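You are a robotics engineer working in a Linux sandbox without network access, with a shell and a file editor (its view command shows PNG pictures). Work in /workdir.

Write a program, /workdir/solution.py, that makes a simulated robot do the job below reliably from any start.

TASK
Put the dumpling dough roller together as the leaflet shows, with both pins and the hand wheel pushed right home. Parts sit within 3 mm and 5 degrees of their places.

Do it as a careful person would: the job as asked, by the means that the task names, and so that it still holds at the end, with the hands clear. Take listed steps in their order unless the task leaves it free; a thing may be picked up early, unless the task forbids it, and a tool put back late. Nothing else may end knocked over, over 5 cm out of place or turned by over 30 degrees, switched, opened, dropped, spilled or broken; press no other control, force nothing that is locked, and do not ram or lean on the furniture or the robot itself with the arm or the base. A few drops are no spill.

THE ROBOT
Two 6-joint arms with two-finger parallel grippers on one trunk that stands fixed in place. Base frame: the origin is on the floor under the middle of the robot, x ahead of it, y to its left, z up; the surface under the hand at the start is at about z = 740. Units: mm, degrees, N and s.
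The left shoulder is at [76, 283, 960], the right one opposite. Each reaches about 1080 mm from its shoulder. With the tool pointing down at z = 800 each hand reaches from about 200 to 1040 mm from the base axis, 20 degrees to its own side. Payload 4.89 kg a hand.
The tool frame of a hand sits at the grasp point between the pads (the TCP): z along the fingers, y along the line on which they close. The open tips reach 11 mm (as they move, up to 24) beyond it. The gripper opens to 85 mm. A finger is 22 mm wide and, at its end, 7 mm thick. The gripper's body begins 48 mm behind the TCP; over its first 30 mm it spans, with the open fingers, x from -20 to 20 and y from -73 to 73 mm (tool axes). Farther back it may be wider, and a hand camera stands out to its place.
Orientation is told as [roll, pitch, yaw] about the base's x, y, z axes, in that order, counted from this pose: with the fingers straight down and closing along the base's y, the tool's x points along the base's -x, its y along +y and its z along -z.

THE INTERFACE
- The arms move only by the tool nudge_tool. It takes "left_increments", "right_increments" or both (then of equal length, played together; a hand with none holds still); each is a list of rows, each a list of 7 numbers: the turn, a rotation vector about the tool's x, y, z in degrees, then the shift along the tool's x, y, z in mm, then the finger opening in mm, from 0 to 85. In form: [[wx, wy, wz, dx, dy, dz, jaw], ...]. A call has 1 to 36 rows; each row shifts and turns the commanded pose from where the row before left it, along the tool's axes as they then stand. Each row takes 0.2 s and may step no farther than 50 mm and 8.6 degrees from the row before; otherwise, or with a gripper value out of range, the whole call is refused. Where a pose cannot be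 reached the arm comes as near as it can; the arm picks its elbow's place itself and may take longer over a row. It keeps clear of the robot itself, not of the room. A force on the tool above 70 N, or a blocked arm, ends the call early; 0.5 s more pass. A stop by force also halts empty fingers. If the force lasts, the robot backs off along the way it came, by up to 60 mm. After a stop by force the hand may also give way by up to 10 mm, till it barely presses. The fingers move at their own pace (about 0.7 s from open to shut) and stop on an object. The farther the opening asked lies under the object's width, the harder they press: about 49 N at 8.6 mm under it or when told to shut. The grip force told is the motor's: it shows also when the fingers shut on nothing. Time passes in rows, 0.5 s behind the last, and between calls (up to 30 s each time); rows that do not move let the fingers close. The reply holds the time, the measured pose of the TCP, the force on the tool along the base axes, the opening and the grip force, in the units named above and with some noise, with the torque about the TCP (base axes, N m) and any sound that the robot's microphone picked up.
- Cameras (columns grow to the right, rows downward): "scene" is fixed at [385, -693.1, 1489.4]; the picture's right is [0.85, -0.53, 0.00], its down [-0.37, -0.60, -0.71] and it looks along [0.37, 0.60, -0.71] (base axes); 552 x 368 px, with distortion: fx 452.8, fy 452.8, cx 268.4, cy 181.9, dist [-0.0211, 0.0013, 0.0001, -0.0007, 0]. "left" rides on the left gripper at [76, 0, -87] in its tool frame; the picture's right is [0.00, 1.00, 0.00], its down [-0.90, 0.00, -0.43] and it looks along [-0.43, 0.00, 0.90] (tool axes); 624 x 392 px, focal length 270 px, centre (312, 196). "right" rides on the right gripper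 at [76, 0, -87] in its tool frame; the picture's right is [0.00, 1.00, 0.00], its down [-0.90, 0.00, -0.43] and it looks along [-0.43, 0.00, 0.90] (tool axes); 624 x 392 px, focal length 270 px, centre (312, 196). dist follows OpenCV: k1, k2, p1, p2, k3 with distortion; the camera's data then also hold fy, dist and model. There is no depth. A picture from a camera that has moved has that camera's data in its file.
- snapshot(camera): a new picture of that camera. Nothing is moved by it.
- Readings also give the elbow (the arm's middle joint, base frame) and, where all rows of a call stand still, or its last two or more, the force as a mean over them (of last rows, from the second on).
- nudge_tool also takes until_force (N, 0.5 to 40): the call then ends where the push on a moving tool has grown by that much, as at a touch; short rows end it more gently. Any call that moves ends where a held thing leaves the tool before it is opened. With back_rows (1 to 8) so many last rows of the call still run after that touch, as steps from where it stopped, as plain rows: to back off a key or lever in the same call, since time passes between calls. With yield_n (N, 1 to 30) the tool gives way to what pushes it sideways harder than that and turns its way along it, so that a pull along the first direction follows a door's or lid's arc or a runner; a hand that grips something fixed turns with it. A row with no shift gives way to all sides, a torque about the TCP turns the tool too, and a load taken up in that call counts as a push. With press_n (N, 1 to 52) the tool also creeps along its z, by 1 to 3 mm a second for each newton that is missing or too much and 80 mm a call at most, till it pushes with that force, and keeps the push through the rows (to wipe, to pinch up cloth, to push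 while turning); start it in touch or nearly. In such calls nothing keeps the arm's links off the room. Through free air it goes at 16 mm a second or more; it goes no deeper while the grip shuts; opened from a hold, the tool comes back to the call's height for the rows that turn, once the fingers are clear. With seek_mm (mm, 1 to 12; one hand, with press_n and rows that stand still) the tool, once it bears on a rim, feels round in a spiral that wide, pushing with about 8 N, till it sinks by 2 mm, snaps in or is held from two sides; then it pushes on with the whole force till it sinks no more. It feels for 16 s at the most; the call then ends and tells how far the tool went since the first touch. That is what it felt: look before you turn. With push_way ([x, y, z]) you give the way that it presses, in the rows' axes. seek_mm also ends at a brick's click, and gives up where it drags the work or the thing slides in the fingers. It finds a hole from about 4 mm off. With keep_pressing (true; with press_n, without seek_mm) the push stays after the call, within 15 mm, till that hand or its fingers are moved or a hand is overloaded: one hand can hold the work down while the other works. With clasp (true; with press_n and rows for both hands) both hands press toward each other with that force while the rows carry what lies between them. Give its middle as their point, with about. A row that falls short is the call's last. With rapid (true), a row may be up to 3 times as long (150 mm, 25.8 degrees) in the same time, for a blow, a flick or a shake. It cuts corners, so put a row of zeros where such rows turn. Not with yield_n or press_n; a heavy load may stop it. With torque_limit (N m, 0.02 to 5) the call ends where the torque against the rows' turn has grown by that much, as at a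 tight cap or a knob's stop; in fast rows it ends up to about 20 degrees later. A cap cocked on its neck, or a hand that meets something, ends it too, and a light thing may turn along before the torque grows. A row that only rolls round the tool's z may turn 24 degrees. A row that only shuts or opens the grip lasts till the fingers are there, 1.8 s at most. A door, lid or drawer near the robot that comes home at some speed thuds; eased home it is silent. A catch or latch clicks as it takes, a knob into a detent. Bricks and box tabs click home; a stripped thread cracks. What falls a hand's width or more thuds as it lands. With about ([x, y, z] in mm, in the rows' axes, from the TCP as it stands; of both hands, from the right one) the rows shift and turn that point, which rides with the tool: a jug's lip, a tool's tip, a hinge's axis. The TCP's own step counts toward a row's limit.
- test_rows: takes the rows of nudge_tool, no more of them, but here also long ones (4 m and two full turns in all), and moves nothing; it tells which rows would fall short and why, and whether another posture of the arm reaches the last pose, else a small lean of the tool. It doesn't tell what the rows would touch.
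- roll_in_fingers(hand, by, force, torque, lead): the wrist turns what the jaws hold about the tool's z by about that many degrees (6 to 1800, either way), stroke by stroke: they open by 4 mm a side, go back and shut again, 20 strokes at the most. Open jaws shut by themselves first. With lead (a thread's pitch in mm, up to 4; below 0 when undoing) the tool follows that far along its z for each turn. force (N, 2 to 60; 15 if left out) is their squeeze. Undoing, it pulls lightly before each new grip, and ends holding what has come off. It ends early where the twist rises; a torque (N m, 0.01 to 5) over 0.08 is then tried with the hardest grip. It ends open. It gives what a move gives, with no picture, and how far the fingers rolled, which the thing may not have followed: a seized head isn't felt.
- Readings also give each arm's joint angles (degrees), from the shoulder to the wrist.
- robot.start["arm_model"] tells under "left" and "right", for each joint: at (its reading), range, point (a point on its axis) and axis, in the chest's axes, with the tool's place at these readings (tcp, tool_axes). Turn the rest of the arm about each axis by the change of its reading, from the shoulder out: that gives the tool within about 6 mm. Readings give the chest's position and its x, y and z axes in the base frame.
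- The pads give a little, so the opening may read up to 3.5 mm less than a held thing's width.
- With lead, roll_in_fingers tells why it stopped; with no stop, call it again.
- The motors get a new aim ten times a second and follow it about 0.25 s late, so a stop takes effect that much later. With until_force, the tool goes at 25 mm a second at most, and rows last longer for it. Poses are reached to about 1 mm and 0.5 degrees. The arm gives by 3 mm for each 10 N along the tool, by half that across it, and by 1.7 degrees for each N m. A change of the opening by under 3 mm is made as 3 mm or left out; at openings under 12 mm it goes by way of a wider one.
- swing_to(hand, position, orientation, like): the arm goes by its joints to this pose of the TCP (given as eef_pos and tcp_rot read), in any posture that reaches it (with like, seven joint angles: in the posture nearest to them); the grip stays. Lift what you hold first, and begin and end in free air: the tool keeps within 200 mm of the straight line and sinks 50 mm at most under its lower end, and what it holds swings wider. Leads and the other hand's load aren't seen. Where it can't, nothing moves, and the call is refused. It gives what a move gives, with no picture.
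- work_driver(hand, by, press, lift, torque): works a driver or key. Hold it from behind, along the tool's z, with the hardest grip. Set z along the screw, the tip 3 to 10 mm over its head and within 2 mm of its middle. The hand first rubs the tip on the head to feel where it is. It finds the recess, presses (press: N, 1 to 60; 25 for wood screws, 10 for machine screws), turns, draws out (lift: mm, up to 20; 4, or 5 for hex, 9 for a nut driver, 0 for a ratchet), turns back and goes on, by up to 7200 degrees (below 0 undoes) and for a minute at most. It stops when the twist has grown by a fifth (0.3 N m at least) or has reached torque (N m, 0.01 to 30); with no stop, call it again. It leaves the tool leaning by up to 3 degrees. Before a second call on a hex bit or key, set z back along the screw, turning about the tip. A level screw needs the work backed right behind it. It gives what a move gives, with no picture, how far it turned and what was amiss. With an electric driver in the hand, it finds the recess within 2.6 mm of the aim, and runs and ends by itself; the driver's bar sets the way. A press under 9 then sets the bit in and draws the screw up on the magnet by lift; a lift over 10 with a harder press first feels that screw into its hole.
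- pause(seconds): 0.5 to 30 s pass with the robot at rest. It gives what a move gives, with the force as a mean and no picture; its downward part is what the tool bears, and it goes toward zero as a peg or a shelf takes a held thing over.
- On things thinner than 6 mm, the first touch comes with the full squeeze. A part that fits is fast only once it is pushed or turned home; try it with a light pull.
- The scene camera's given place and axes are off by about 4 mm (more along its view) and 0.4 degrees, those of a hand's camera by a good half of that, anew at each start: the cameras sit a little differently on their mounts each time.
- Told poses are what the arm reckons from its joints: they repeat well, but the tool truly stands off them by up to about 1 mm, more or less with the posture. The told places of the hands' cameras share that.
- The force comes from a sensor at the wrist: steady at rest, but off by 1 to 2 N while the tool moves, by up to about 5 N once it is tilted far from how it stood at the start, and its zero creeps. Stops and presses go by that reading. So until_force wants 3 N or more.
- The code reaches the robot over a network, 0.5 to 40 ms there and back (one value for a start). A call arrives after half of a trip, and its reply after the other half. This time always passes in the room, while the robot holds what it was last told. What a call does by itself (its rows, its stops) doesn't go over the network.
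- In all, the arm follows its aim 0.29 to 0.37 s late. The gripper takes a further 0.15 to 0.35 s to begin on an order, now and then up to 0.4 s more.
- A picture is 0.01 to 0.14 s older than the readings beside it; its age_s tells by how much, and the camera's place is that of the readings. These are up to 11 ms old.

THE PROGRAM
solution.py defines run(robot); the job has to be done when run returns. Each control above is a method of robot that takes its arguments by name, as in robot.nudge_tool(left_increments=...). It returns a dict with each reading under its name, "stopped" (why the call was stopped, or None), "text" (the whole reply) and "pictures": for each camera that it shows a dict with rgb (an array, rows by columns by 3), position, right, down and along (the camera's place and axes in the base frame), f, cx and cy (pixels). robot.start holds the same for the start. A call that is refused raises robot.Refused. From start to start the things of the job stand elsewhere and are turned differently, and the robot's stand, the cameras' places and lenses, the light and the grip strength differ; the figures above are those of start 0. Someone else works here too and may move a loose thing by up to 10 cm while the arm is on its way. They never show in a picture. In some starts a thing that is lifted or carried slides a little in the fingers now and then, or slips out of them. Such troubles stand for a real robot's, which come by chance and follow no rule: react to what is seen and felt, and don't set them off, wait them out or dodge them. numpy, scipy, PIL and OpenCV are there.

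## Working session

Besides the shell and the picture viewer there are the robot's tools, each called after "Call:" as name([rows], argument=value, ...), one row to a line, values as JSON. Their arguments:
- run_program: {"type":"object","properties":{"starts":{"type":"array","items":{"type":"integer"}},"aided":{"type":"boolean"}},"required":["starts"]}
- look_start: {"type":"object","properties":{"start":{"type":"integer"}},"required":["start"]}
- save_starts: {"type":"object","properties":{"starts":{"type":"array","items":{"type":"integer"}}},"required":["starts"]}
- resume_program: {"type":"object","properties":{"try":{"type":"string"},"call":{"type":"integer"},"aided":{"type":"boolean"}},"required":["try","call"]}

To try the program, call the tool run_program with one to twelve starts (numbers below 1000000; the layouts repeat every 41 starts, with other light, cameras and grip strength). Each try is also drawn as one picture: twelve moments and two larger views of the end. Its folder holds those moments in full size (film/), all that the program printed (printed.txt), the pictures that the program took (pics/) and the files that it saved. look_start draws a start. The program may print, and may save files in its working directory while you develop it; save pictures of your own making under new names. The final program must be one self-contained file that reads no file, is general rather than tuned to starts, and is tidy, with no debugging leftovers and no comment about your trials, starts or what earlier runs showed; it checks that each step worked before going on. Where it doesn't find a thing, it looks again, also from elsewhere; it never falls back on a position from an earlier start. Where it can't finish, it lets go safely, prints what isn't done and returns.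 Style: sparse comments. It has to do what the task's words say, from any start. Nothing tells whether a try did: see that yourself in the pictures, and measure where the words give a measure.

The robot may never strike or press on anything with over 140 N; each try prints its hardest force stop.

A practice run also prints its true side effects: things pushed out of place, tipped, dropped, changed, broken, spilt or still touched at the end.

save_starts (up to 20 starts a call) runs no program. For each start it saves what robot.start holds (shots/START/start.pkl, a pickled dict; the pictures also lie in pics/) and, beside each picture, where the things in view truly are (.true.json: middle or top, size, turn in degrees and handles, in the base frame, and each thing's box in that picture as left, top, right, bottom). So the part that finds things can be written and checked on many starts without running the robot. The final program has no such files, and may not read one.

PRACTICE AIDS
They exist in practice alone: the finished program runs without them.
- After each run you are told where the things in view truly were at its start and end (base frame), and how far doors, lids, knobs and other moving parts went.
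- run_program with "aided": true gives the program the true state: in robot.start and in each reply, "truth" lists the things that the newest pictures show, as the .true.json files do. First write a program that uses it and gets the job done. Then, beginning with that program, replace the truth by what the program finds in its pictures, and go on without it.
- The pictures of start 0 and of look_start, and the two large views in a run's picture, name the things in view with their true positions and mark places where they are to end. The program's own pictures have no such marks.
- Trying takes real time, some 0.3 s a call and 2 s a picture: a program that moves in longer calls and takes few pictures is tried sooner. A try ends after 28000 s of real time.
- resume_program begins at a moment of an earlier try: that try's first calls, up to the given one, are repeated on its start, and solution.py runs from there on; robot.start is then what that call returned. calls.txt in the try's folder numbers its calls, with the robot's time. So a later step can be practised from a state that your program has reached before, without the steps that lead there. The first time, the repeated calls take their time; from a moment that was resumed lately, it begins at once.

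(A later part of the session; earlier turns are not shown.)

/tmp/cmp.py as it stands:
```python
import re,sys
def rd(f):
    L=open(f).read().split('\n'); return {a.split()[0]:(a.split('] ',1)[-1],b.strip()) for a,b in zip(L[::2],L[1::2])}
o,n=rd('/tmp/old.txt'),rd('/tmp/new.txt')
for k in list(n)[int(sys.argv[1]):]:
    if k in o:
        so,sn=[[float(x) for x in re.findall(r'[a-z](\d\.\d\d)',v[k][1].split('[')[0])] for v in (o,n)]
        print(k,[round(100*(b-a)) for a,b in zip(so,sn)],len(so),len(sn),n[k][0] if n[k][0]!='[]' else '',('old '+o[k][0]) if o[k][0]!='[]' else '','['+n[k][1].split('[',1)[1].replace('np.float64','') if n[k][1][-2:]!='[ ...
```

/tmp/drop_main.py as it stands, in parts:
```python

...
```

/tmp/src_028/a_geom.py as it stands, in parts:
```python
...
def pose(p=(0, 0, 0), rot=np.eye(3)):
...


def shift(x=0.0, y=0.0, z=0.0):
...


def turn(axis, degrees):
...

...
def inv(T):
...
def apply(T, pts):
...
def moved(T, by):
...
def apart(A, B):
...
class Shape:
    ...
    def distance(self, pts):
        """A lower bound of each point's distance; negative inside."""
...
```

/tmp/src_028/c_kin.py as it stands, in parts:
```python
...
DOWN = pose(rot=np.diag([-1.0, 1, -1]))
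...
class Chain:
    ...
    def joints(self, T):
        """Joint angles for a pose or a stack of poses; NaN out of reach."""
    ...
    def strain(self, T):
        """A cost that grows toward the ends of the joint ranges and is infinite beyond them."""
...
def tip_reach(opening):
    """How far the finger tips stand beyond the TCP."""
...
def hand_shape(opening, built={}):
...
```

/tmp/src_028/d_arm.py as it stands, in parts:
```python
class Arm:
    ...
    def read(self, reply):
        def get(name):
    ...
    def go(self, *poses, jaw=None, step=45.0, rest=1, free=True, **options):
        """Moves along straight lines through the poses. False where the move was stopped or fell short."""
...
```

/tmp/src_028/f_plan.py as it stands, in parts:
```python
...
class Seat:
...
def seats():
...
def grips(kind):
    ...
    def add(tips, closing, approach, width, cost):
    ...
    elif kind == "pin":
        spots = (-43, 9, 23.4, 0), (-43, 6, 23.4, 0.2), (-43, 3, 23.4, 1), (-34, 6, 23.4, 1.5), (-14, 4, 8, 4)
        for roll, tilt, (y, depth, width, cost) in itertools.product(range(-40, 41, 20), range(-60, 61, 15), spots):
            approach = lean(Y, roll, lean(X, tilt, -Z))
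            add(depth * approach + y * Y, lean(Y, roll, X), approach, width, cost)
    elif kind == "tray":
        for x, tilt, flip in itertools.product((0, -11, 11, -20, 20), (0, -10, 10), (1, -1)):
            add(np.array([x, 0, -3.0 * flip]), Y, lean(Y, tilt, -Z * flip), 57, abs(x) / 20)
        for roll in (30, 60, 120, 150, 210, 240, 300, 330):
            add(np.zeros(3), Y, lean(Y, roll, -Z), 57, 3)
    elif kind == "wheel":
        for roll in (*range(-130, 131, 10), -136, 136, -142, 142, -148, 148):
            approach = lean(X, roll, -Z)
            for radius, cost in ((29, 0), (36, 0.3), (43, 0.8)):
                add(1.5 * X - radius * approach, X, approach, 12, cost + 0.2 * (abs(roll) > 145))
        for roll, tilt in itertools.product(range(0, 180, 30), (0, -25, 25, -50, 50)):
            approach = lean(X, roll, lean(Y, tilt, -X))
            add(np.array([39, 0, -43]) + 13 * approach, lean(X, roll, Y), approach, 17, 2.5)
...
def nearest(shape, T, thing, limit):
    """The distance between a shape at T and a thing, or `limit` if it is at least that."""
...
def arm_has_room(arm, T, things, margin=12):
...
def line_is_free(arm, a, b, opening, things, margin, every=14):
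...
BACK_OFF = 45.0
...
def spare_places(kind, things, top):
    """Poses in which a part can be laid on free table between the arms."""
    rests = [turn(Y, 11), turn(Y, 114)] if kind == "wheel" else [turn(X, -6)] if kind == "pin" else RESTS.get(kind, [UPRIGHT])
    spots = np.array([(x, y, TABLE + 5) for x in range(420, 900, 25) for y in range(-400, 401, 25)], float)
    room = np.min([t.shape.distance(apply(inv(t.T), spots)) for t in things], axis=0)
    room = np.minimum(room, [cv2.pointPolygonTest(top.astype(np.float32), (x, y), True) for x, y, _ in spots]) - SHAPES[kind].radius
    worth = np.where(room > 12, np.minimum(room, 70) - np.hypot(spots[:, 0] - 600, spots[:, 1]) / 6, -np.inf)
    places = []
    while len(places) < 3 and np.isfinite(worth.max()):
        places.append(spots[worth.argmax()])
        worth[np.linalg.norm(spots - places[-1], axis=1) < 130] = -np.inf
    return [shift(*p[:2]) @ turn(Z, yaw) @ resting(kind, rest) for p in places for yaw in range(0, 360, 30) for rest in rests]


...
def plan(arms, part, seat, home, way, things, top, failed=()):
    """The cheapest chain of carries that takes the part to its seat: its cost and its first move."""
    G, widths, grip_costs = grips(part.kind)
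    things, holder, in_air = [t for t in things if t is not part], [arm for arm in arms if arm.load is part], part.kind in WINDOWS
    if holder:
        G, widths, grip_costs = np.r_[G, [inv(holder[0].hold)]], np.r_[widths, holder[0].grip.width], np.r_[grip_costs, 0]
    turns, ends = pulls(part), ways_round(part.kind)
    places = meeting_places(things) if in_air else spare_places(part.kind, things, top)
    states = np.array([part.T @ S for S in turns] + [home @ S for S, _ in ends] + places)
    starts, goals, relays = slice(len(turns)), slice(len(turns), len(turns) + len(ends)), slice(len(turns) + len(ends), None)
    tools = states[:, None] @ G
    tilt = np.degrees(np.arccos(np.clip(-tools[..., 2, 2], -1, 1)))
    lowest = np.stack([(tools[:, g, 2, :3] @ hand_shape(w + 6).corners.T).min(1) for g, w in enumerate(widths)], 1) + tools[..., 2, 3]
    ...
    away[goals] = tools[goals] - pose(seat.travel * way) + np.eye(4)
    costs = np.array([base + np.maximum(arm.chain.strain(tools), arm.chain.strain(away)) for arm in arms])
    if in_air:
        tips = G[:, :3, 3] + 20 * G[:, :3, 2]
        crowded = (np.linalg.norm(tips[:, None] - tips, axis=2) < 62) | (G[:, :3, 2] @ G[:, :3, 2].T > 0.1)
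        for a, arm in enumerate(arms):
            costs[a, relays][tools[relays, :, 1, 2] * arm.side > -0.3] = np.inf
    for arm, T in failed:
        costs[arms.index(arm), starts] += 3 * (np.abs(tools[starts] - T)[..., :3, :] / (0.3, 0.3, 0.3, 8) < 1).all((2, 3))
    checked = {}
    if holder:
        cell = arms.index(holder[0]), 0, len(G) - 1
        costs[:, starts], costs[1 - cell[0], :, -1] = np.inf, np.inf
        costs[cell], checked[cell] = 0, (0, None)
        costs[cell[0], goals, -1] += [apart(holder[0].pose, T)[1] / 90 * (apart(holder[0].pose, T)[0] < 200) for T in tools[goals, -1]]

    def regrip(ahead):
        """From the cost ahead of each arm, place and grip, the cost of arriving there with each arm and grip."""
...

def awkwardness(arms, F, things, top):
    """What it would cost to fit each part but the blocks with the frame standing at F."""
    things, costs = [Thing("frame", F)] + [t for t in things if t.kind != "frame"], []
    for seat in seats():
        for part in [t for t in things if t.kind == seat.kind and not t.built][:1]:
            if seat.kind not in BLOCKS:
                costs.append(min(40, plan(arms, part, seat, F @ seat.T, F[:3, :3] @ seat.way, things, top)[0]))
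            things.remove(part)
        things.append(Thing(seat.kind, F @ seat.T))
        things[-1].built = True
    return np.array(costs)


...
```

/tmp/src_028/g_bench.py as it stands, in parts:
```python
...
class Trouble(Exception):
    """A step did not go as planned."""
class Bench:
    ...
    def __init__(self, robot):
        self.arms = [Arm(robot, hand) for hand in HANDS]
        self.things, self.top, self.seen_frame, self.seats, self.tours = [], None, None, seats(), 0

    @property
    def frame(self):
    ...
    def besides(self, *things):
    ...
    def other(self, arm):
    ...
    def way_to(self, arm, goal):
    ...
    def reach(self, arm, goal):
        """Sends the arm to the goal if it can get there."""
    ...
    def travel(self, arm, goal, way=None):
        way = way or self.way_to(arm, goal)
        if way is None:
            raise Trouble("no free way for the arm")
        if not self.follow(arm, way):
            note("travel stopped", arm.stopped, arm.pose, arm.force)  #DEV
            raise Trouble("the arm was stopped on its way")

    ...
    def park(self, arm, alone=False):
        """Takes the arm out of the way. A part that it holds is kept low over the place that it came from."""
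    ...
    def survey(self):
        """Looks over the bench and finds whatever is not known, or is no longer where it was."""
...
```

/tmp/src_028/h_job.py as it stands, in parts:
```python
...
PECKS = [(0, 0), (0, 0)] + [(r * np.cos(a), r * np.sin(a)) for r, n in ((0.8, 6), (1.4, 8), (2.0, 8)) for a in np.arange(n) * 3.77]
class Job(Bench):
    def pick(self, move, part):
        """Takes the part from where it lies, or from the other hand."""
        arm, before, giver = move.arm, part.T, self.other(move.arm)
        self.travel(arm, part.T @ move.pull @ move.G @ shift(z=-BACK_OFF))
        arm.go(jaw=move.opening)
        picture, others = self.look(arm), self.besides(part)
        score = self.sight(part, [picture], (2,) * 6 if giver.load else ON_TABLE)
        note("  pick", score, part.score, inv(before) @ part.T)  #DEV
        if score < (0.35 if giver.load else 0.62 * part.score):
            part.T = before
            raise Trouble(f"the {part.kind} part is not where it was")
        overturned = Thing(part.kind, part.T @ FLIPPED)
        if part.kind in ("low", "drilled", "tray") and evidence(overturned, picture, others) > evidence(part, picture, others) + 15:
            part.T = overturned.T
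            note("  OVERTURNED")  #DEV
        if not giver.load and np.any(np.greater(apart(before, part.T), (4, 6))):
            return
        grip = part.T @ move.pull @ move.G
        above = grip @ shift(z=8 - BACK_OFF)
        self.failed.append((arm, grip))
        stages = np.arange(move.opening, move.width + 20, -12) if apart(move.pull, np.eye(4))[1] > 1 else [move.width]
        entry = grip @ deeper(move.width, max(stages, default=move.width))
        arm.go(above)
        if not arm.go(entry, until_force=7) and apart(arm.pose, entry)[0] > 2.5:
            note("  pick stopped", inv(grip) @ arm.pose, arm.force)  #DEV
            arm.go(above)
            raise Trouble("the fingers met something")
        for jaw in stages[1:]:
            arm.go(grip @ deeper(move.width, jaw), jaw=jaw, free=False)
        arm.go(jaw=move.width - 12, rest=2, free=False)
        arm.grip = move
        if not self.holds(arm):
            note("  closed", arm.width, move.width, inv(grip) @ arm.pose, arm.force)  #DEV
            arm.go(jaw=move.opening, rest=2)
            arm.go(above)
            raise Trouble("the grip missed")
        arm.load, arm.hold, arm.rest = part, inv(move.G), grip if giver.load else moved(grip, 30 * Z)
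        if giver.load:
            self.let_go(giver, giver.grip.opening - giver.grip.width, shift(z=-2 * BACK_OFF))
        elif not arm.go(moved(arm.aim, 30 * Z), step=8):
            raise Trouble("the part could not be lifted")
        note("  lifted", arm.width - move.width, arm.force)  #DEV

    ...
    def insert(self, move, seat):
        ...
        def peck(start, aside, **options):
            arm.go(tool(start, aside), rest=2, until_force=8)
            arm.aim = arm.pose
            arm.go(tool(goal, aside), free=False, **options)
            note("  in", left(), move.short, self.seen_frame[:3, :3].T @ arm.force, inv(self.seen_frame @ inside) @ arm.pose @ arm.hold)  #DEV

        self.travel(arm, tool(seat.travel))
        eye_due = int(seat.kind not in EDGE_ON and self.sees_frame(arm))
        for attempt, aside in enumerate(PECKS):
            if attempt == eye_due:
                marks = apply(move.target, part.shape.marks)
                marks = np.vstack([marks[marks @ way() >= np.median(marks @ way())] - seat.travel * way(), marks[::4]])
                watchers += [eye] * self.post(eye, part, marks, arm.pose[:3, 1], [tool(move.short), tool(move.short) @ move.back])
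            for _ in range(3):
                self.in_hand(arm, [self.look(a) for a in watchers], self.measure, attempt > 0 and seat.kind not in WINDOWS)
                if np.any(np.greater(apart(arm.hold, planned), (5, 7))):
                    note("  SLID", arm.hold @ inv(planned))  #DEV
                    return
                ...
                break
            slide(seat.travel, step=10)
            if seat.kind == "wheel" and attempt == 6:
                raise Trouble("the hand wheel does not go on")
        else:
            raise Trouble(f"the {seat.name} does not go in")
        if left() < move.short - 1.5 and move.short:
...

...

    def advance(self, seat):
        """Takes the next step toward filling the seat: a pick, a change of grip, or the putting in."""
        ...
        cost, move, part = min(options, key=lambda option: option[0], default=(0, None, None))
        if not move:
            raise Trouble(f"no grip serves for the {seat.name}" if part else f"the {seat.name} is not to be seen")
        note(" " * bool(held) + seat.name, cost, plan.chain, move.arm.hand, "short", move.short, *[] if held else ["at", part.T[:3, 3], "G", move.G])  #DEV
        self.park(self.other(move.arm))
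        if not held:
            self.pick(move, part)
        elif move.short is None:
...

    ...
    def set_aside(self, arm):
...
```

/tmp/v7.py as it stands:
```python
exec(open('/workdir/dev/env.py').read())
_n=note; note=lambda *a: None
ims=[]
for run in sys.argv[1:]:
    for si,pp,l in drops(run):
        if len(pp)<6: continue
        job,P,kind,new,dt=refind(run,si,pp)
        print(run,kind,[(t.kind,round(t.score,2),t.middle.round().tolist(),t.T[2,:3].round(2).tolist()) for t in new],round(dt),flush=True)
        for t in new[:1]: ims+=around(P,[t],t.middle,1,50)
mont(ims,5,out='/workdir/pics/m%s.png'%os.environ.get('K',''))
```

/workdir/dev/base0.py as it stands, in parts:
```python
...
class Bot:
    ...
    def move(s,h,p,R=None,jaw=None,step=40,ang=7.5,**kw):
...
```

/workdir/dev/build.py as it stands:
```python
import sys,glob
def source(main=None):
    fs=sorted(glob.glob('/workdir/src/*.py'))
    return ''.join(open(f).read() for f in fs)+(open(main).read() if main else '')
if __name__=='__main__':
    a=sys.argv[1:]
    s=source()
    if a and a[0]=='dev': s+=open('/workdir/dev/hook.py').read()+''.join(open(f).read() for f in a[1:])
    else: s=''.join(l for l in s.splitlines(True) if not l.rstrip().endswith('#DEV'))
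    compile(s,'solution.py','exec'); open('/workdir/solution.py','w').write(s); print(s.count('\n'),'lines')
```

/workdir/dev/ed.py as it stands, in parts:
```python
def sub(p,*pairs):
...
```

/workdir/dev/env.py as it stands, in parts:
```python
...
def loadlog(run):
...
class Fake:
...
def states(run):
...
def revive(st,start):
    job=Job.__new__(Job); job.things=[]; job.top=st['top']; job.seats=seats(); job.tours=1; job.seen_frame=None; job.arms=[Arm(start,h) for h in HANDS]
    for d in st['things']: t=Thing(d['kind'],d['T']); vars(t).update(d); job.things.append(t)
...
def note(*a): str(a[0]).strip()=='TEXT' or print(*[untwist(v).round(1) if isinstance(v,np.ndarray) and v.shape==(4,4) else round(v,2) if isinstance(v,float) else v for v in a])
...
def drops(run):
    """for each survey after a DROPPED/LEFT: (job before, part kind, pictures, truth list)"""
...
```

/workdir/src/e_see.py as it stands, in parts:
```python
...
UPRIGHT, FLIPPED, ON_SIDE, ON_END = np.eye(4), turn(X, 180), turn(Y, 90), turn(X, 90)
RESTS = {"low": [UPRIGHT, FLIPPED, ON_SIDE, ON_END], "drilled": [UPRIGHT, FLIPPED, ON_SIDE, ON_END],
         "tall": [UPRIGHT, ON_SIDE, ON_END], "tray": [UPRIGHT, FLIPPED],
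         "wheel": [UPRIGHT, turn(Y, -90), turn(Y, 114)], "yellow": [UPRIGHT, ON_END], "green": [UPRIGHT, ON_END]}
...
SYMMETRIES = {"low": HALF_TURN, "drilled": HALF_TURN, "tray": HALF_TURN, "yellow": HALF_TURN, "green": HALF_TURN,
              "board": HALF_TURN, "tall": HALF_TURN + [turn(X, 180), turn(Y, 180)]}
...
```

```bash
cd /workdir && python3 - <<'E'
exec(open('dev/ed.py').read())
sub('f_plan.py','''        for roll in (30, 60, 120, 150, 210, 240, 300, 330):
            add(np.zeros(3), Y, lean(Y, roll, -Z), 57, 3)''','''        for roll, sign in itertools.product(range(30, 151, 15), (1, -1)):
            add(np.zeros(3), Y, lean(Y, sign * roll, -Z), 57, 3)''',
'''    rests = [turn(Y, 11), turn(Y, 114)] if kind == "wheel" else [turn(X, -6)] if kind == "pin" else RESTS.get(kind, [UPRIGHT])
''','''    rests = {**RESTS, "wheel": [turn(Y, 11), turn(Y, 114)], "pin": [turn(X, -6)], "tray": [UPRIGHT, turn(Y, 87)]}.get(kind, [UPRIGHT])
    rests = {tuple((R @ S)[2].round(1)): R @ S for R in rests for S in SYMMETRIES.get(kind, [UPRIGHT])}.values()
''',
'''def awkwardness(''','''def shoves(arms, part, things, top):
    """Ways to slide a part into the open under the shut finger tips, best first: the arm, its pose on the part, and the shift."""
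    things, corners, options = [t for t in things if t is not part], apply(part.T, part.shape.corners), []
    walls = np.vstack([apply(t.T, t.shape.skin) for t in things])
    walls, needs = walls[walls[:, 2] > corners[:, 2].min() + 4, :2], [nearest(part.shape, part.T, t, 3) - 3 for t in things]
    plumb = part.T[:3, 3] + np.outer(np.arange(90, -30, -1), Z)
    spot = plumb[np.maximum(part.shape.distance(apply(inv(part.T), plumb)), 1).argmin()]
    for way in (lean(Z, bearing, X) for bearing in range(0, 360, 15)):
        for far in range(10, 121, 10):
            T = moved(part.T, far * way + 2 * Z)
            if any(nearest(part.shape, T, t, 1) < need for t, need in zip(things, needs)):
                break
            room = min(np.linalg.norm(walls - T[:2, 3], axis=1).min(), cv2.pointPolygonTest(top.astype(np.float32), tuple(T[:2, 3]), True) - 30)
            if far >= 30:
                options.append((far / 8 + np.hypot(T[0, 3] - 620, T[1, 3]) / 12 - min(room - part.shape.radius, 45), far * way))
    tools = np.array([pose(spot) @ turn(Z, bearing) @ turn(Y, tilt) @ turn(Z, roll) @ DOWN @ shift(z=-tip_reach(0) - tilt / 5)
                      for tilt in (0, 20, 40) for bearing in range(0, 360 if tilt else 1, 45) for roll in range(0, 360, 45 if tilt else 15)])
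    costs = np.array([arm.chain.strain(tools) for arm in arms]) + 6 * (1 + tools[:, 2, 2])
    ranked = zip(*np.unravel_index(np.argsort(costs, None)[:np.isfinite(costs).sum()], costs.shape))
    usable = [(arms[a], tools[k]) for a, k in ranked if line_is_free(arms[a], tools[k], tools[k] @ shift(z=-BACK_OFF), 0, things, 1.5, 25)]
    for _, by in sorted(options, key=lambda option: option[0]):
        for arm, T in usable[:40]:
            if line_is_free(arm, T, moved(T, by), 0, things, 1.5) and line_is_free(arm, moved(T, by), moved(T, by + 40 * Z), 0, things, 1.5):
                yield arm, T, by
                break


def awkwardness(''')
sub('h_job.py','''    def advance(self, seat):''','''    def shove(self, part):
        for arm, T, by in itertools.islice(shoves(self.arms, part, self.things, self.top), 4):
            note("  shove", arm.hand, T, by)  #DEV
            self.park(self.other(arm))
            arm.go(jaw=0)
            if self.reach(arm, T @ shift(z=-BACK_OFF)):
                arm.go(T @ shift(z=8), until_force=4, free=False)
                arm.go(moved(arm.aim, by), step=8, free=False, press_n=7, push_way=(-arm.aim[2, :3]).tolist())
                note("  shoved", (arm.pose - T)[:3, 3], arm.force, arm.stopped)  #DEV
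                arm.aim = arm.pose
                arm.go(moved(arm.aim, 40 * Z), step=10)
                return self.things.remove(part)

    def advance(self, seat):''',
'''        if not move:
            raise''','''        if not move:
            if held:
                self.set_aside(next(arm for arm in self.arms if arm.load))
            elif part:
                self.shove(part)
            raise''')
E
cat dev/resume.py; cat > /tmp/v14.py <<'E'
exec(open('/workdir/dev/env.py').read())
for run in sys.argv[1:]:
    S=states(run); L=loadlog(run); job=revive(S[-1],Fake(L[0][2]))
    seat=next(s for s in job.seats if not s.part)
    part=[t for t in job.things if t.kind==seat.kind and not t.built][-1]
    t=time.time(); c,m=plan(job.arms,part,seat,job.frame.T@seat.T,job.frame.T[:3,:3]@seat.way,job.things,job.top)
    print(run,c,m and plan.chain,round(time.time()-t,1))
    t=time.time()
    for arm,T,by in itertools.islice(shoves(job.arms,part,job.things,job.top),2): note('  ',arm.hand,T,by,time.time()-t)
E
python3 /tmp/v14.py 028_start24 028_start26 028_start29; python3 /tmp/v7.py 028_start19
```

```text
"""python3 dev/resume.py run state(name|index) [extra.py]: builds a solution that goes on from a kept state"""
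exec(open('/workdir/dev/env.py').read())
import base64,subprocess
run,name=sys.argv[1:3]; S=states(run)
st=S[int(name)] if name.lstrip('-').isdigit() else [s for s in S if s['name'].startswith(name)][0]
open('/tmp/resume_main.py','w').write(f'''
_job_init = Job.__init__
def _init(job, robot):
    import pickle, base64
    st = pickle.loads(base64.b64decode({base64.b64encode(pickle.dumps(st))!r}))
    _calls[0] = st['call']
    robot.start = dict(robot.start, pictures={{h: dict(rgb=np.zeros((240, 8, 3), np.uint8)) for h in HANDS}})
    _job_init(job, robot); job.top = st['top']
    for d in st['things']: t = Thing(d['kind'], d['T']); vars(t).update(d); job.things.append(t)
    for a, d in zip(job.arms, st['arms']): vars(a).update(d); a.load = None if d['load'] is None else job.things[d['load']]; a.grip = d.get('grip') and Move(**{{k: v for k, v in dict(d['grip'], arm=a).items() if k != 'then'}})
    for s, i in zip(job.seats, st['seats']): s.part = None if i is None else job.things[i]
    job.survey = lambda first=[1], s=job.survey: first.pop() if first else s()
Job.__init__ = _init
''')
subprocess.run(['python3','/workdir/dev/build.py','dev','/tmp/resume_main.py']+sys.argv[3:],cwd='/workdir'); print('resume',rundir(run).split('/')[-1],'call',st['call'],st['name'])
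028_start24 inf None 11.6
   left [719.4 449.1 779.7 109.6 142.8   0. ] [  0. 100.   0.] 0.49
   left [719.4 449.1 779.7 109.6 142.8   0. ] [  0. 110.   0.] 0.5
028_start26 9.24905641870549 r44 r45 l45 l45 1.3
   left [ 656.5  105.1  794.8   90.  -155.9   -0. ] [-35.36 -35.36   0.  ] 1.96
   right [656.5 105.1 794.8 109.6 142.8   0. ] [-60.62 -35.     0.  ] 1.99
028_start29 13.630190025491249 l8 l83 l87 l0 0.6
   right [469.9  65.2 787.7 109.6 142.8   0. ] [ 25.98 -15.     0.  ] 1.62
   right [469.9  65.2 787.7 109.6 142.8   0. ] [28.98 -7.76  0.  ] 1.63
028_start19 tray [('tray', 0.59, [735.0, -29.0, 795.0], [-1.0, 0.01, -0.0])] 8
```

View /workdir/pics/m.png

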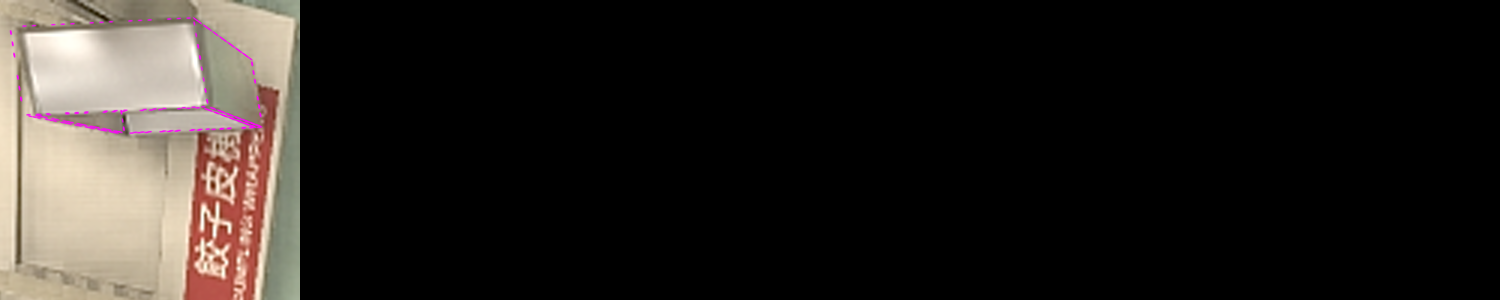

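```bash
cd /workdir && python3 - <<'E'
exec(open('/workdir/dev/env.py').read())
for r in ('028_start24','028_start29','028_start19','028_start26'): print(r,[(i,s['call']) for i,s in enumerate(states(r))][-9:])
E
python3 dev/drop.py tall,drilled,square,plain,pin,green,yellow,wheel 2 0.1,0.8; python3 /tmp/cmp.py 19
```

```text
028_start24 [(10, 261), (11, 270), (12, 313), (13, 351), (14, 389), (15, 427), (16, 465), (17, 503), (18, 505)]
028_start29 [(0, 38), (1, 49), (2, 92), (3, 130), (4, 168), (5, 206), (6, 244), (7, 282), (8, 284)]
028_start19 [(0, 38), (1, 48), (2, 91), (3, 133), (4, 171), (5, 209), (6, 247), (7, 285), (8, 287)]
028_start26 [(24, 454), (25, 463), (26, 501), (27, 539), (28, 577), (29, 615), (30, 653), (31, 691), (32, 693)]
023_start4 [0, 2, -2, -3, -1] 5 5   [('square', [((0.63), 'plain')])]
023_start7 [0, 1, -5, -1, 0] 5 5   
```

```bash
cd /workdir && python3 dev/resume.py 028_start24 12 /tmp/drop_main.py
```

```text
2142 lines
resume 028_start24 call 313 low block on the wheel side
```

Call:
resume_program(try="028_start24", call=313)

```text
start 24: the program ran to its end; ended at 2885 s after 1137 calls; force stops 0; side effects: roller idler was dropped, not set down; roller top0 was dropped, not set down; roller low0 was dropped, not set down; roller mid0 was dropped, not set down; roller tray was dropped, not set down; roller low1 was dropped, not set down; picture: runs/029_start24/film.png
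truly, at the start (base frame, mm): dough roller frame middle [671.0, 68.0, 813.0], turned 10.0 degrees; low bearing block middle [527.0, 465.0, 755.0], turned -90.0 degrees; tall bearing block middle [527.0, 390.0, 769.0], turned -90.0 degrees; drilled bearing block middle [527.0, 315.0, 762.0], turned -90.0 degrees; locking pin middle [415.0, -211.0, 749.0], turned 46.0 degrees; low bearing block middle [709.0, 523.0, 753.0], turned 170.0 degrees; tall bearing block middle [595.0, 535.0, 766.0], turned 24.0 degrees; drilled bearing block middle [753.0, 202.0, 755.0], turned -107.0 degrees; locking pin middle [548.0, -288.0, 767.0], turned -90.0 degrees; square-ended roller shaft middle [680.0, 389.0, 776.0], turned -90.0 degrees; plain roller shaft middle [760.0, 404.0, 776.0], turned -90.0 degrees; red hand wheel middle [730.0, -264.0, 806.0], turned -90.0 degrees; flour tray middle [533.0, -139.0, 759.0], turned -87.0 degrees; yellow guard plate middle [645.0, -125.0, 806.0], turned -90.0 degrees; green outlet plate middle [735.0, -125.0, 806.0], turned -90.0 degrees; grey parts board middle [645.0, 390.0, 758.0], turned -90.0 degrees
truly, at the end (base frame, mm): dough roller frame middle [680.0, 59.0, 813.0], turned 54.0 degrees; tall bearing block middle [714.0, 104.0, 834.0], turned 54.0 degrees; drilled bearing block middle [648.0, 13.0, 871.0], turned 54.0 degrees; locking pin middle [656.0, 8.0, 874.0], turned 55.0 degrees; low bearing block middle [714.0, 104.0, 804.0], turned -125.0 degrees; drilled bearing block middle [713.0, 104.0, 871.0], turned 54.0 degrees; locking pin middle [721.0, 98.0, 874.0], turned -126.0 degrees; square-ended roller shaft middle [686.0, 66.0, 812.0], turned 54.0 degrees; plain roller shaft middle [677.0, 53.0, 856.0], turned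 54.0 degrees; red hand wheel middle [418.0, 29.0, 799.0], turned -90.0 degrees; yellow guard plate middle [705.0, 41.0, 849.0], turned -126.0 degrees; green outlet plate middle [656.0, 76.0, 849.0], turned 54.0 degrees; grey parts board middle [647.0, 393.0, 758.0], turned -90.0 degrees
Stopped: no free way for the arm.
Not in place: hand wheel.
```

```bash
cd /workdir; cat > dev/tr2.sh <<'E'
for d in runs/$1; do echo "== $d"; grep -E "DROPPED|left the tool|TROUBLE|survey|OVERT|shove|SLID|GAVE|Traceback|^c[0-9]+ p[0-9]+ t[0-9]+ [a-z]" $d/notes.txt | sed 's/survey leaflet.* \([a-z]* [0-9.]* \[.*\)/survey \1/; s/ G \[.*//; s/ block on the//; s/ side//; s/DROPPED.*\] \[/DROPPED [/; s/ t[0-9]* / /' | grep -v "dropped for practice" | cut -c1-${2:-130} | uniq -f2; done
E
sh dev/tr2.sh 029_start24; python3 /tmp/cmp.py 21
```

```text
== runs/029_start24
c313 p0 awkward [0.0 0.0 0.0 0.2 0.0 0.0 1.8]
c313 p0   shove left [718.7 448.4 780.8 109.6 142.8 0.0] [0.0 100.0 0.0]
c320 p0   shoved [0.1 100.0 0.0] [-0.4 0.4 0.1] False
c321 p0 TROUBLE no grip serves for the low wheel
c359 p16 survey low 0.65 []
c359 p16 low wheel 2.60 l3 l0 left short 16 at [720.4 539.1 748.2]
c379 p19 square-ended roller 0.02 l6 l0 left short 0 at [679.7 398.1 776.4]
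c391 p20 DROPPED [710.9 212.2 954.5]
c430 p36 survey square 0.71 []
c430 p36 square-ended roller 0.33 l21 l15 left short 0 at [651.0 220.5 769.7]
c448 p39 tall gear 0.00 l0 l0 left short 0 at [526.7 389.7 768.8]
c460 p40 DROPPED [612.9 262.5 967.9]
c499 p56 survey tall 0.75 []
c499 p56 tall gear 0.04 l44 l45 l0 l0 left short 0 at [594.4 535.1 766.4]
c519 p59 tall wheel 7.25 l44 l45 l0 l0 left short None at [600.5 222.6 752.2]
c523 p60 TROUBLE the tall part is not where it was
c561 p76 survey tall 0.75 []
c561 p76 tall wheel 7.29 l45 l45 l0 l0 left short None at [600.2 222.4 753.1]
c579 p79 tall wheel 0.00 l0 l0 left short 0 at [497.7 126.6 760.7]
c591 p80 DROPPED [595.1 112.8 961.9]
c630 p96 survey tall 0.68 []
c630 p96 tall wheel 0.00 l1 l0 left short 0 at [596.1 111.6 762.7]
c649 p99 plain roller 0.00 l0 l0 left short 0 at [759.8 397.6 776.7]
c661 p100 DROPPED [758.4 298.4 951.3]
c700 p116 survey plain 0.72 []
c700 p116 plain roller 0.00 l0 l0 left short 0 at [689.2 222.1 761.3]
c719 p119 drilled gear 1.10 r16 r15 left short 4 at [530.5 314.4 762.7]
c731 p120 DROPPED [634.8 118.5 955.8]
c770 p136 survey drilled 0.82 []
c770 p136 drilled gear 1.10 l1 l0 left short 4 at [492.5 208.4 754.8]
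c790 p139 drilled wheel 1.34 r16 r15 right short 4 at [749.3 193.2 755.5]
c805 p140 DROPPED [721.6 166.2 944.8]
c844 p156 survey drilled 0.76 []
c844 p156 drilled wheel 6.62 l15 l15 l0 l0 left short None at [743.9 136.1 755.1]
c850 p157   OVERTURNED
c850 p157 drilled wheel 15.14 l16 l15 l45 l45 l45 l45 left short None at [743.4 135.8 754.7]
c866 p160 drilled wheel 9.60 r45 r45 l45 l45 right short None at [445.0 50.0 754.6]
c885 p163 drilled wheel 2.66 l46 l45 left short 0 at [444.9 50.4 760.2]
c903 p166 pin on the gear 0.20 l6 l0 left short 0 at [549.2 -289.4 765.8]
c915 p167 DROPPED [637.5 -186.4 934.9]
c954 p183 survey pin 1.02 []
c954 p183 pin on the gear 0.21 l4 l42 left short 0 at [415.9 -212.8 749.2]
c982 p190 pin on the wheel 2.82 l4 l15 left short 0 at [599.6 -268.0 768.2]
c996 p191 DROPPED [763.8 -14.6 943.2]
c1035 p207 survey pin 0.88 []
c1035 p207 pin on the wheel 0.21 l4 l0 left short 0 at [749.9 -9.8 755.7]
c1060 p212 green plate 0.00 r0 r0 right short 0 at [735.6 -125.6 805.8]
c1074 p213 DROPPED [730.4 -106.6 988.9]
c1113 p229 survey green 0.93 []
c1113 p229 green plate 11.14 r17 r45 l45 l0 right short None at [779.4 -95.7 770.8]
c1147 p236 yellow plate 0.00 l0 l0 left short 0 at [646.0 -125.8 805.5]
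c1161 p237 DROPPED [705.2 41.2 988.4]
c1200 p253 survey yellow 0.95 []
c1200 p253 yellow plate 1.14 l42 l15 left short 0 at [709.0 34.5 914.1]
c1240 p264 hand wheel 1.73 r2 r0 right short 8 at [730.4 -244.6 806.0]
c1250 p265 TROUBLE no free way for the arm
c1274 p273 survey yellow 0.90 []
c1282 p275 TROUBLE no free way for the arm
c1306 p283 survey yellow 0.90 []
c1314 p285 TROUBLE no free way for the arm
c1338 p293 survey yellow 0.90 []
c1346 p295 TROUBLE no free way for the arm
c1370 p303 survey yellow 0.90 []
c1378 p305 TROUBLE no free way for the arm
c1402 p313 survey yellow 0.90 []
c1410 p315 TROUBLE no free way for the arm
c1434 p323 survey yellow 0.90 []
c1442 p325 TROUBLE no free way for the arm
c1442 p325 GAVE UP no free way for the arm
026_start18 [0, 0, -2, -1, 0] 5 5   [('square', [((0.66), 'plain')])]
026_start28 [0, 0, -3, -2, 0] 5 5   
026_start30 [0, 4, -3, -3, 0] 5 5   
026_start37 [0, 0, -3, -3, 0] 5 5   [('square', [((0.6), 'plain')])]
026_start43 [1, 2, -2, -3, 0] 5 5   [('square', [(0.68, 'plain')])]
026_start44 [-4, 1, -7, -2, -1] 5 5   [('square', [((0.69), 'plain')]), ('plain', [(0.57, 'plain')])]
026_start52 [-2, 1, -3, -2, 0] 5 5   
028_start19 [0, 0, -4, -5, 0] 5 5   
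028_start24 [0, 0, -2, -1, -1] 5 5 ['pin d4 tilt 8/6 s0.89'] old ['pin d4 tilt 8/6 s0.89'] [('square', [((0.71), 'plain')])]
028_start26 [1, 3, -4, -2, -2] 5 5   [('square', [((0.67), 'plain')])]
028_start29 [0, 0, 0, -2, 0] 5 5   
```

```bash
cd /workdir && grep -n "" runs/029_start24/notes.txt | sed -n '/c12[23]/,/c1308/p' | grep -v "survey" | cut -c1-170 | tail -32; grep -B2 -A2 "c523" runs/029_start24/notes.txt | cut -c1-200 | head
```

```text
228:c1221 p258 t2448   in hand 0.93 [1.0 -0.2 0.0 -0.5]
229:c1223 p258 t2451   in 97.32 0 [-0.2 1.2 1.1] [1.2 0.0 97.3 0.0 -0.6 -0.3]
230:c1226 p260 t2452   in hand 0.92 [-0.8 0.1 -0.0 0.5]
231:c1228 p260 t2459   in -0.23 0 [-0.3 2.0 0.9] [0.5 -0.3 -0.2 0.1 -0.1 -0.1]
232:c1230 p260 t2462   share 1.00
233:c1232 p262 t2462   seated [0.9] [0.1 -0.6 0.4 -0.3 0.2 -0.1]
234:c1236 p262 t2476   posted [90.9 157.5 105.0] [0.6 0.8 0.0]
235:c1239 p263 t2484   posted [38.4 38.4 202.8] [0.0 0.0 1.0]
236:c1240 p264 t2484   shaft [-0.6 0.0 71.2 0.0 0.0 0.0] 0.60@0 0.60@6 0.58@9 0.50@23 0.45@36 0.44@47 0.46@55 0.54@74 0.60@84 0.60@88
237:c1240 p264 t2484 hand wheel 1.73 r2 r0 right short 8 at [730.4 -244.6 806.0] G [1.5 0.0 59.8 127.3 -127.3 0.0]
238:c1246 p265 t2497   pick 0.93 0.80 [0.0 0.3 -0.3 -5.1 -0.4 0.4]
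239:c1250 p265 t2504   lifted 0.10 [1.7 0.3 -2.2]
240:c1250 p265 t2504  hand wheel 1.43 r4 r0 right short 8
241:c1250 p265 t2504 TROUBLE no free way for the arm
243:c1276 p273 t2548   posted [90.9 157.5 105.0] [0.6 0.8 0.0]
244:c1279 p274 t2557   posted [38.4 38.4 202.8] [0.0 0.0 1.0]
245:c1280 p275 t2557   shaft [-0.5 0.0 71.2 -0.7 0.0 0.0] 0.62@-1 0.60@6 0.58@9 0.50@23 0.46@36 0.49@45 0.45@54 0.55@74 0.61@84 0.61@87
246:c1280 p275 t2557  hand wheel 1.38 r4 r1 right short 8
247:c1282 p275 t2564 TROUBLE no free way for the arm
249:c1308 p283 t2608   posted [90.9 157.5 105.0] [0.6 0.8 0.0]
c519 p59 t1043   seated [0.61] [0.2 0.2 -0.5 -0.0 0.2 -0.5]
c519 p59 t1043 tall block on the wheel side 7.25 l44 l45 l0 l0 left short None at [600.5 222.6 752.2] G [-12.8 0.0 12.8 0.0 135.0 0.0]
c523 p60 t1051   pick 0.42 0.75 [1.1 0.7 0.6 0.6 -0.3 -0.6]
c523 p60 t1051 TROUBLE the tall part is not where it was
c561 p76 t1119 survey leaflet 0.77 frame 0.79 yellow 0.92 green 0.86 wheel 0.80 drilled 0.78 tall 0.61 plain 0.71 pin 0.91 pin 0.89 tray 0.68 low 0.79 low 0.65 drilled 0.61 square 0.66 tall 0.75 []
c561 p76 t1119 tall block on the wheel side 7.29 l45 l45 l0 l0 left short None at [600.2 222.4 753.1] G [-12.8 0.0 -12.8 0.0 45.0 0.0]
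```

```bash
cd /workdir && cat > /tmp/v15.py <<'E'
exec(open('/workdir/dev/env.py').read())
run='029_start24'; S=states(run); L=loadlog(run)
st=[s for s in S if s['call']==1250][-1]; job=revive(st,Fake(L[0][2]))
rep=[r for _,_,r in L[:1250-313+1] if 'left_width' in r][-1]
for a in job.arms: a.read(rep); a.can_follow=lambda w: True
seat=job.seats[-1]; seat.T=shift(-0.6,0,71.2)@shift(85)
arm=job.arms[1]; part=arm.load; note(arm.pose,arm.aim,part.T)
c,m=plan(job.arms,part,seat,job.frame.T@seat.T,job.frame.T[:3,:3]@seat.way,job.things,job.top)
goal=moved(m.target,-seat.travel*job.frame.T[:3,:3]@seat.way)@inv(arm.hold); note('goal',goal,arm.chain.joints(goal),arm.chain.strain(goal))
for t in job.besides(part): 
    d=nearest(part.shape,goal@arm.hold,t,60); e=nearest(hand_shape(12),goal,t,60)
    if min(d,e)<60: note(t.kind,d,e,t.T)
for up in range(0,200,20):
    T=moved(goal,up*Z); note(up,arm.chain.strain(T),[(t.kind,round(nearest(part.shape,T@arm.hold,t,25)),round(nearest(hand_shape(12),T,t,25))) for t in job.besides(part) if min(nearest(part.shape,T@arm.hold,t,25),nearest(hand_shape(12),T,t,25))<25],arm_has_room(arm,T,job.besides(part)))
print(job.way_to(arm,goal) is not None)
print([ (n,r['text'][:300]) for n,k,r in L[1250-313:1250-313+3]])
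E
python3 /tmp/v15.py
```

```text
[ 734.7 -245.7  895.6    0.  -176.1    0.4] [ 734.7 -245.7  895.6    0.  -176.2    0.4] [ 730.7 -244.7  805.7   -3.1    2.6  -90. ]
goal [750.  155.1 871.  171.4 -55.   -0. ] [  31.25   68.73   21.47   90.2    90.   -113.19] 0.42530236876424393
leaflet 35.08 60 [921.3 121.3 740.    0.    0.  -90.3]
frame 42.4 13.83 [680.5  58.  740.    0.    0.   54.4]
left board 58.73 60 [644.6 390.2 740.   -0.   -0.  -90. ]
low 38.01 36.82 [713.4 104.4 804.2   0.1  -0.5  54.6]
square 8.02 31.0 [680.2  57.5 811.2   0.    0.   54.4]
tall 38.39 30.54 [713.2 103.8 834.    0.1  -0.5  54.8]
plain 38.1 27.71 [679.7  57.6 856.8  -1.    0.5  53.9]
drilled 38.18 11.11 [ 714.   103.3  871.1    0.6    0.2 -125.8]
pin 45.97 24.03 [720.7  97.8 874.1   0.2   0.1  54.1]
green 57.49 14.55 [656.3  75.1 848.3  -0.2   0.1  54.7]
yellow 57.22 14.54 [705.6  40.2 849.4  -0.3   0.   54.3]
0 0.42530236876424393 [('frame', 25, 14), ('square', 8, 25), ('drilled', 25, 11), ('pin', 25, 24), ('green', 25, 15), ('yellow', 25, 15)] True
20 0.7037247987522317 [('frame', 25, 23), ('square', 8, 25), ('drilled', 25, 24), ('green', 25, 23), ('yellow', 25, 22)] True
40 1.207510589970103 [('square', 14, 25)] True
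60 inf [('square', 14, 25)] False
80 inf [('square', 16, 25)] False
100 inf [] False
120 inf [] False
140 inf [] False
160 inf [] False
180 inf [] False
False
[('nudge_tool', 'time: 2503.8\nleft_eef_pos: [449.7, 519.6, 1061.1]\nleft_tcp_rot: [0.1, -0.3, 0.2]\nleft_wrist_force: [-0.4, 1.3, 0.7]\nleft_torque: [-0.21, -0.08, 0.0]\nleft_width: 10.0\nleft_gripper_force: 0.0\nleft_joint angles: [-33.8, -14.7, 0.0, 114.8, 100.4, 89.9, -33.6]\nleft_elbow: [-26.0, 353.9, 1371.0]\nright_eef'), ('test_rows', 'every row is in reach'), ('nudge_tool', 'time: 2508.4\nleft_eef_pos: [545.6, 439.9, 1044.0]\nleft_tcp_rot: [0.1, -0.3, 0.2]\nleft_wrist_force: [-0.7, 1.3, 0.3]\nleft_mean force: [-0.19, 0.63, 0.48]\nleft_torque: [-0.22, -0.1, 0.0]\nleft_width: 10.0\nleft_gripper_force: 0.0\nleft_joint angles: [-18.4, -1.8, 0.0, 106.5, 105.0, 90.0, -18.1]\nleft_elbo')]
```

```bash
cd /workdir && python3 - <<'E'
exec(open('dev/ed.py').read())
sub('f_plan.py','''        costs[arms.index(arm), starts] += 3 * (np.abs(tools[starts] - T)[..., :3, :] / (0.3, 0.3, 0.3, 8) < 1).all((2, 3))
''','''        costs[arms.index(arm)] += 6 / (1 + (np.abs(away - T) / (0.3, 0.3, 0.3, 10)).max((2, 3)))
''','''    """The cheapest chain of carries that takes the part to its seat: its cost and its first move."""''',
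'''    """The cheapest chain of carries that takes the part to its seat: its cost and its first move.

    Approaches that are like the `failed` ones, each an arm and a tool pose, cost more.
    """''')
sub('g_bench.py','''        self.things, self.top, self.seen_frame, self.seats, self.tours = [], None, None, seats(), 0
''','''        self.things, self.top, self.seen_frame, self.seats = [], None, None, seats()
        self.tours, self.failed = 0, []
''','''        if way is None:
            raise Trouble("no free way for the arm")''','''        if way is None:
            self.failed.append((arm, goal))
            raise Trouble("no free way for the arm")''')
sub('h_job.py','''        arm.go(jaw=move.opening)
        picture, others''','''        self.failed.append((arm, arm.aim))
        arm.go(jaw=move.opening)
        picture, others''',
'''            note("  OVERTURNED")  #DEV
        if not giver.load and np.any(np.greater(apart(before, part.T), (4, 6))):
            return
''','''            note("  OVERTURNED")  #DEV
        if not giver.load and np.any(np.greater(apart(before, part.T), (4, 6))):
            self.failed.pop()
            return
''','''        self.failed.append((arm, grip))
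''','',
'''        arm.load, arm.hold, arm.rest = part''','''        self.failed.pop()
        arm.load, arm.hold, arm.rest = part''',
'''        for attempt, aside in enumerate(PECKS):
''','''        for attempt, aside in enumerate(PECKS[:7] if seat.kind == "wheel" else PECKS):
''','''            if seat.kind == "wheel" and attempt == 6:
                raise Trouble("the hand wheel does not go on")
        else:
''','''        else:
            self.failed.append((arm, arm.aim))
''')
E
sed -i 's/job.tours=1; /job.tours=1; job.failed=[]; /' dev/env.py
cat >> /tmp/v15.py <<'E'
for k in range(3):
    job.failed.append((arm,goal))
    c,m=plan(job.arms,part,seat,job.frame.T@seat.T,job.frame.T[:3,:3]@seat.way,job.things,job.top,job.failed); print(c,plan.chain)
    if m.short is None: break
    goal=moved(m.target,-seat.travel*job.frame.T[:3,:3]@seat.way)@inv(arm.hold)
E
python3 /tmp/v15.py | tail -3 | cut -c1-100
```

```text
False
[('nudge_tool', 'time: 2503.8\nleft_eef_pos: [449.7, 519.6, 1061.1]\nleft_tcp_rot: [0.1, -0.3, 0.2]\
6.585501169648118 r4 r11 l11 l0
```

```bash
cd /workdir && cat > /tmp/one.py <<'E'

_fill = Job.fill
def _one(job, seat):
    _fill(job, seat); raise Trouble("practice ends")
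Job.fill = _one
Job.make_room = lambda job: None
E
cp /tmp/one.py dev/one.py; python3 dev/resume.py 028_start29 2 dev/one.py
```

```text
2139 lines
resume 028_start29 call 92 flour tray
```

Call:
resume_program(try="028_start29", call=92)

```text
start 29: the program ran to its end; ended at 318 s after 61 calls; force stops 0; side effects: none; picture: runs/030_start29/film.png
truly, at the start (base frame, mm): dough roller frame middle [702.0, 26.0, 813.0], turned -84.0 degrees; low bearing block middle [577.0, 415.0, 755.0], turned -90.0 degrees; tall bearing block middle [577.0, 340.0, 769.0], turned -90.0 degrees; drilled bearing block middle [577.0, 265.0, 762.0], turned -90.0 degrees; locking pin middle [598.0, -306.0, 767.0], turned -84.0 degrees; low bearing block middle [779.0, 471.0, 754.0], turned 52.0 degrees; tall bearing block middle [653.0, 327.0, 769.0], turned -20.0 degrees; drilled bearing block middle [824.0, 129.0, 755.0], turned -170.0 degrees; locking pin middle [604.0, -364.0, 767.0], turned -84.0 degrees; square-ended roller shaft middle [730.0, 339.0, 776.0], turned -90.0 degrees; plain roller shaft middle [846.0, 342.0, 768.0], turned -25.0 degrees; red hand wheel middle [859.0, -322.0, 806.0], turned 8.0 degrees; flour tray middle [442.0, -270.0, 752.0], turned 78.0 degrees; yellow guard plate middle [684.0, -192.0, 806.0], turned -84.0 degrees; green outlet plate middle [773.0, -183.0, 806.0], turned -84.0 degrees; grey parts board middle [695.0, 340.0, 758.0], turned -90.0 degrees
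truly, at the end (base frame, mm): dough roller frame middle [702.0, 26.0, 813.0], turned -84.0 degrees; low bearing block middle [577.0, 415.0, 755.0], turned -90.0 degrees; tall bearing block middle [577.0, 340.0, 769.0], turned -90.0 degrees; drilled bearing block middle [577.0, 265.0, 762.0], turned -90.0 degrees; locking pin middle [598.0, -306.0, 767.0], turned -84.0 degrees; low bearing block middle [779.0, 471.0, 754.0], turned 52.0 degrees; tall bearing block middle [653.0, 327.0, 769.0], turned -20.0 degrees; drilled bearing block middle [824.0, 129.0, 755.0], turned -170.0 degrees; locking pin middle [604.0, -364.0, 767.0], turned -84.0 degrees; square-ended roller shaft middle [730.0, 339.0, 776.0], turned -90.0 degrees; plain roller shaft middle [846.0, 342.0, 768.0], turned -25.0 degrees; red hand wheel middle [859.0, -322.0, 806.0], turned 8.0 degrees; flour tray middle [702.0, 27.0, 760.0], turned 95.0 degrees; yellow guard plate middle [684.0, -192.0, 806.0], turned -84.0 degrees; green outlet plate middle [773.0, -183.0, 806.0], turned -84.0 degrees; grey parts board middle [695.0, 340.0, 758.0], turned -90.0 degrees
Stopped: practice ends.
Not in place: low block on the gear side, low block on the wheel side, square-ended roller, tall block on the gear side, tall block on the wheel side, plain roller, drilled block on the gear side, drilled block on the wheel side, pin on the gear side, pin on the wheel side, green plate, yellow plate, hand wheel.
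```

```bash
cd /workdir; cut -c1-150 runs/030_start29/notes.txt | tail -30; cat > /tmp/resurv.py <<'E'

_fill2 = Job.fill
def _again(job, seat):
    job.things = [t for t in job.things if t.kind != seat.kind or t.built]
    job.survey(); _fill2(job, seat)
Job.fill = _again
E
python3 dev/resume.py 028_start19 2 dev/one.py /tmp/resurv.py
```

```text
c92 p0 t0 flour tray 13.63 l9 l83 l87 l0 left short None at [469.6 65.1 751.8] G [14.4 0.0 -16.2 0.0 -10.0 -0.0]
c98 p1 t213   pick 0.62 0.65 [-0.4 -0.0 -0.1 -0.1 -1.4 -0.1]
c102 p1 t220   lifted 1.00 [0.5 0.1 -0.9]
c102 p1 t220  flour tray 13.05 l10 l83 l87 l0 left short None
c106 p2 t230   in hand 0.35 [-0.6 -0.1 -0.3 -0.1] 0.32 [-0.4 -0.4 1.1 -0.1] 0.31 [-1.0 1.1 -0.4 -1.1] 0.32 [3.5 -0.7 0.6 -15.3] 0.31 [4.1 -0.9 0.6 -16
c108 p2 t234   laid [-0.7 0.2 -0.1 -0.2 -0.1 0.1] [4.8 -1.1 4.1]
c111 p3 t237   lies [0.4 -0.1 -1.4 0.5 -3.8 0.2]
c111 p3 t237 flour tray 8.92 l81 l10 l0 l0 left short None at [419.9 273.6 782.2] G [3.4 0.0 16.2 179.3 0.0 -15.7]
c116 p4 t248   pick 0.48 0.65 [-0.9 0.1 6.1 -0.2 -0.1 -0.4]
c116 p4 t248 flour tray 8.89 l81 l10 l0 l0 left short None at [419.9 279.6 781.3] G [3.4 0.0 16.2 179.3 0.0 -15.7]
c119 p5 t250   pick 0.50 0.65 [0.1 0.2 0.1 -0.0 -0.4 0.0]
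c123 p5 t257   lifted 1.00 [0.1 -0.1 0.6]
c123 p5 t257  flour tray 5.60 l81 l10 l0 l0 left short None
c127 p6 t266   in hand 0.53 [-1.4 0.1 0.6 0.0] 0.51 [1.1 -1.7 0.9 -0.1] 0.48 [-0.4 0.9 0.6 -1.8]
c129 p6 t269   laid [-0.0 0.3 1.7 0.1 -0.2 -0.1] [0.2 0.2 0.5]
c132 p7 t272   lies [0.2 -0.1 0.2 0.1 0.3 0.1]
c132 p7 t272 flour tray 0.55 l0 l0 left short 0 at [494.8 0.1 752.2] G [-11.0 0.0 16.5 0.0 180.0 0.0]
c137 p8 t283   pick 0.63 0.65 [2.5 0.2 -0.2 1.1 -0.3 0.2]
c141 p8 t290   lifted 1.00 [-0.3 0.1 -0.7]
c141 p8 t290  flour tray 0.00 l1 l0 left short 0
c143 p8 t296   share 1.00
c144 p9 t296   in hand 0.69 [-0.0 -0.0 1.2 -0.0] 0.66 [0.3 -1.2 1.0 -0.0] 0.63 [0.2 -0.3 1.0 -1.1]
c148 p9 t308   in 0.35 0 [-0.3 0.0 0.5] [0.6 -0.2 0.4 -0.1 -0.2 -0.2]
c150 p9 t312   share 0.86
c151 p10 t312   seated [0.72] [-0.4 0.2 -0.8 -0.3 -1.0 -0.6]
c151 p10 t312 GAVE UP practice ends
2145 lines
resume 028_start19 call 91 flour tray
```

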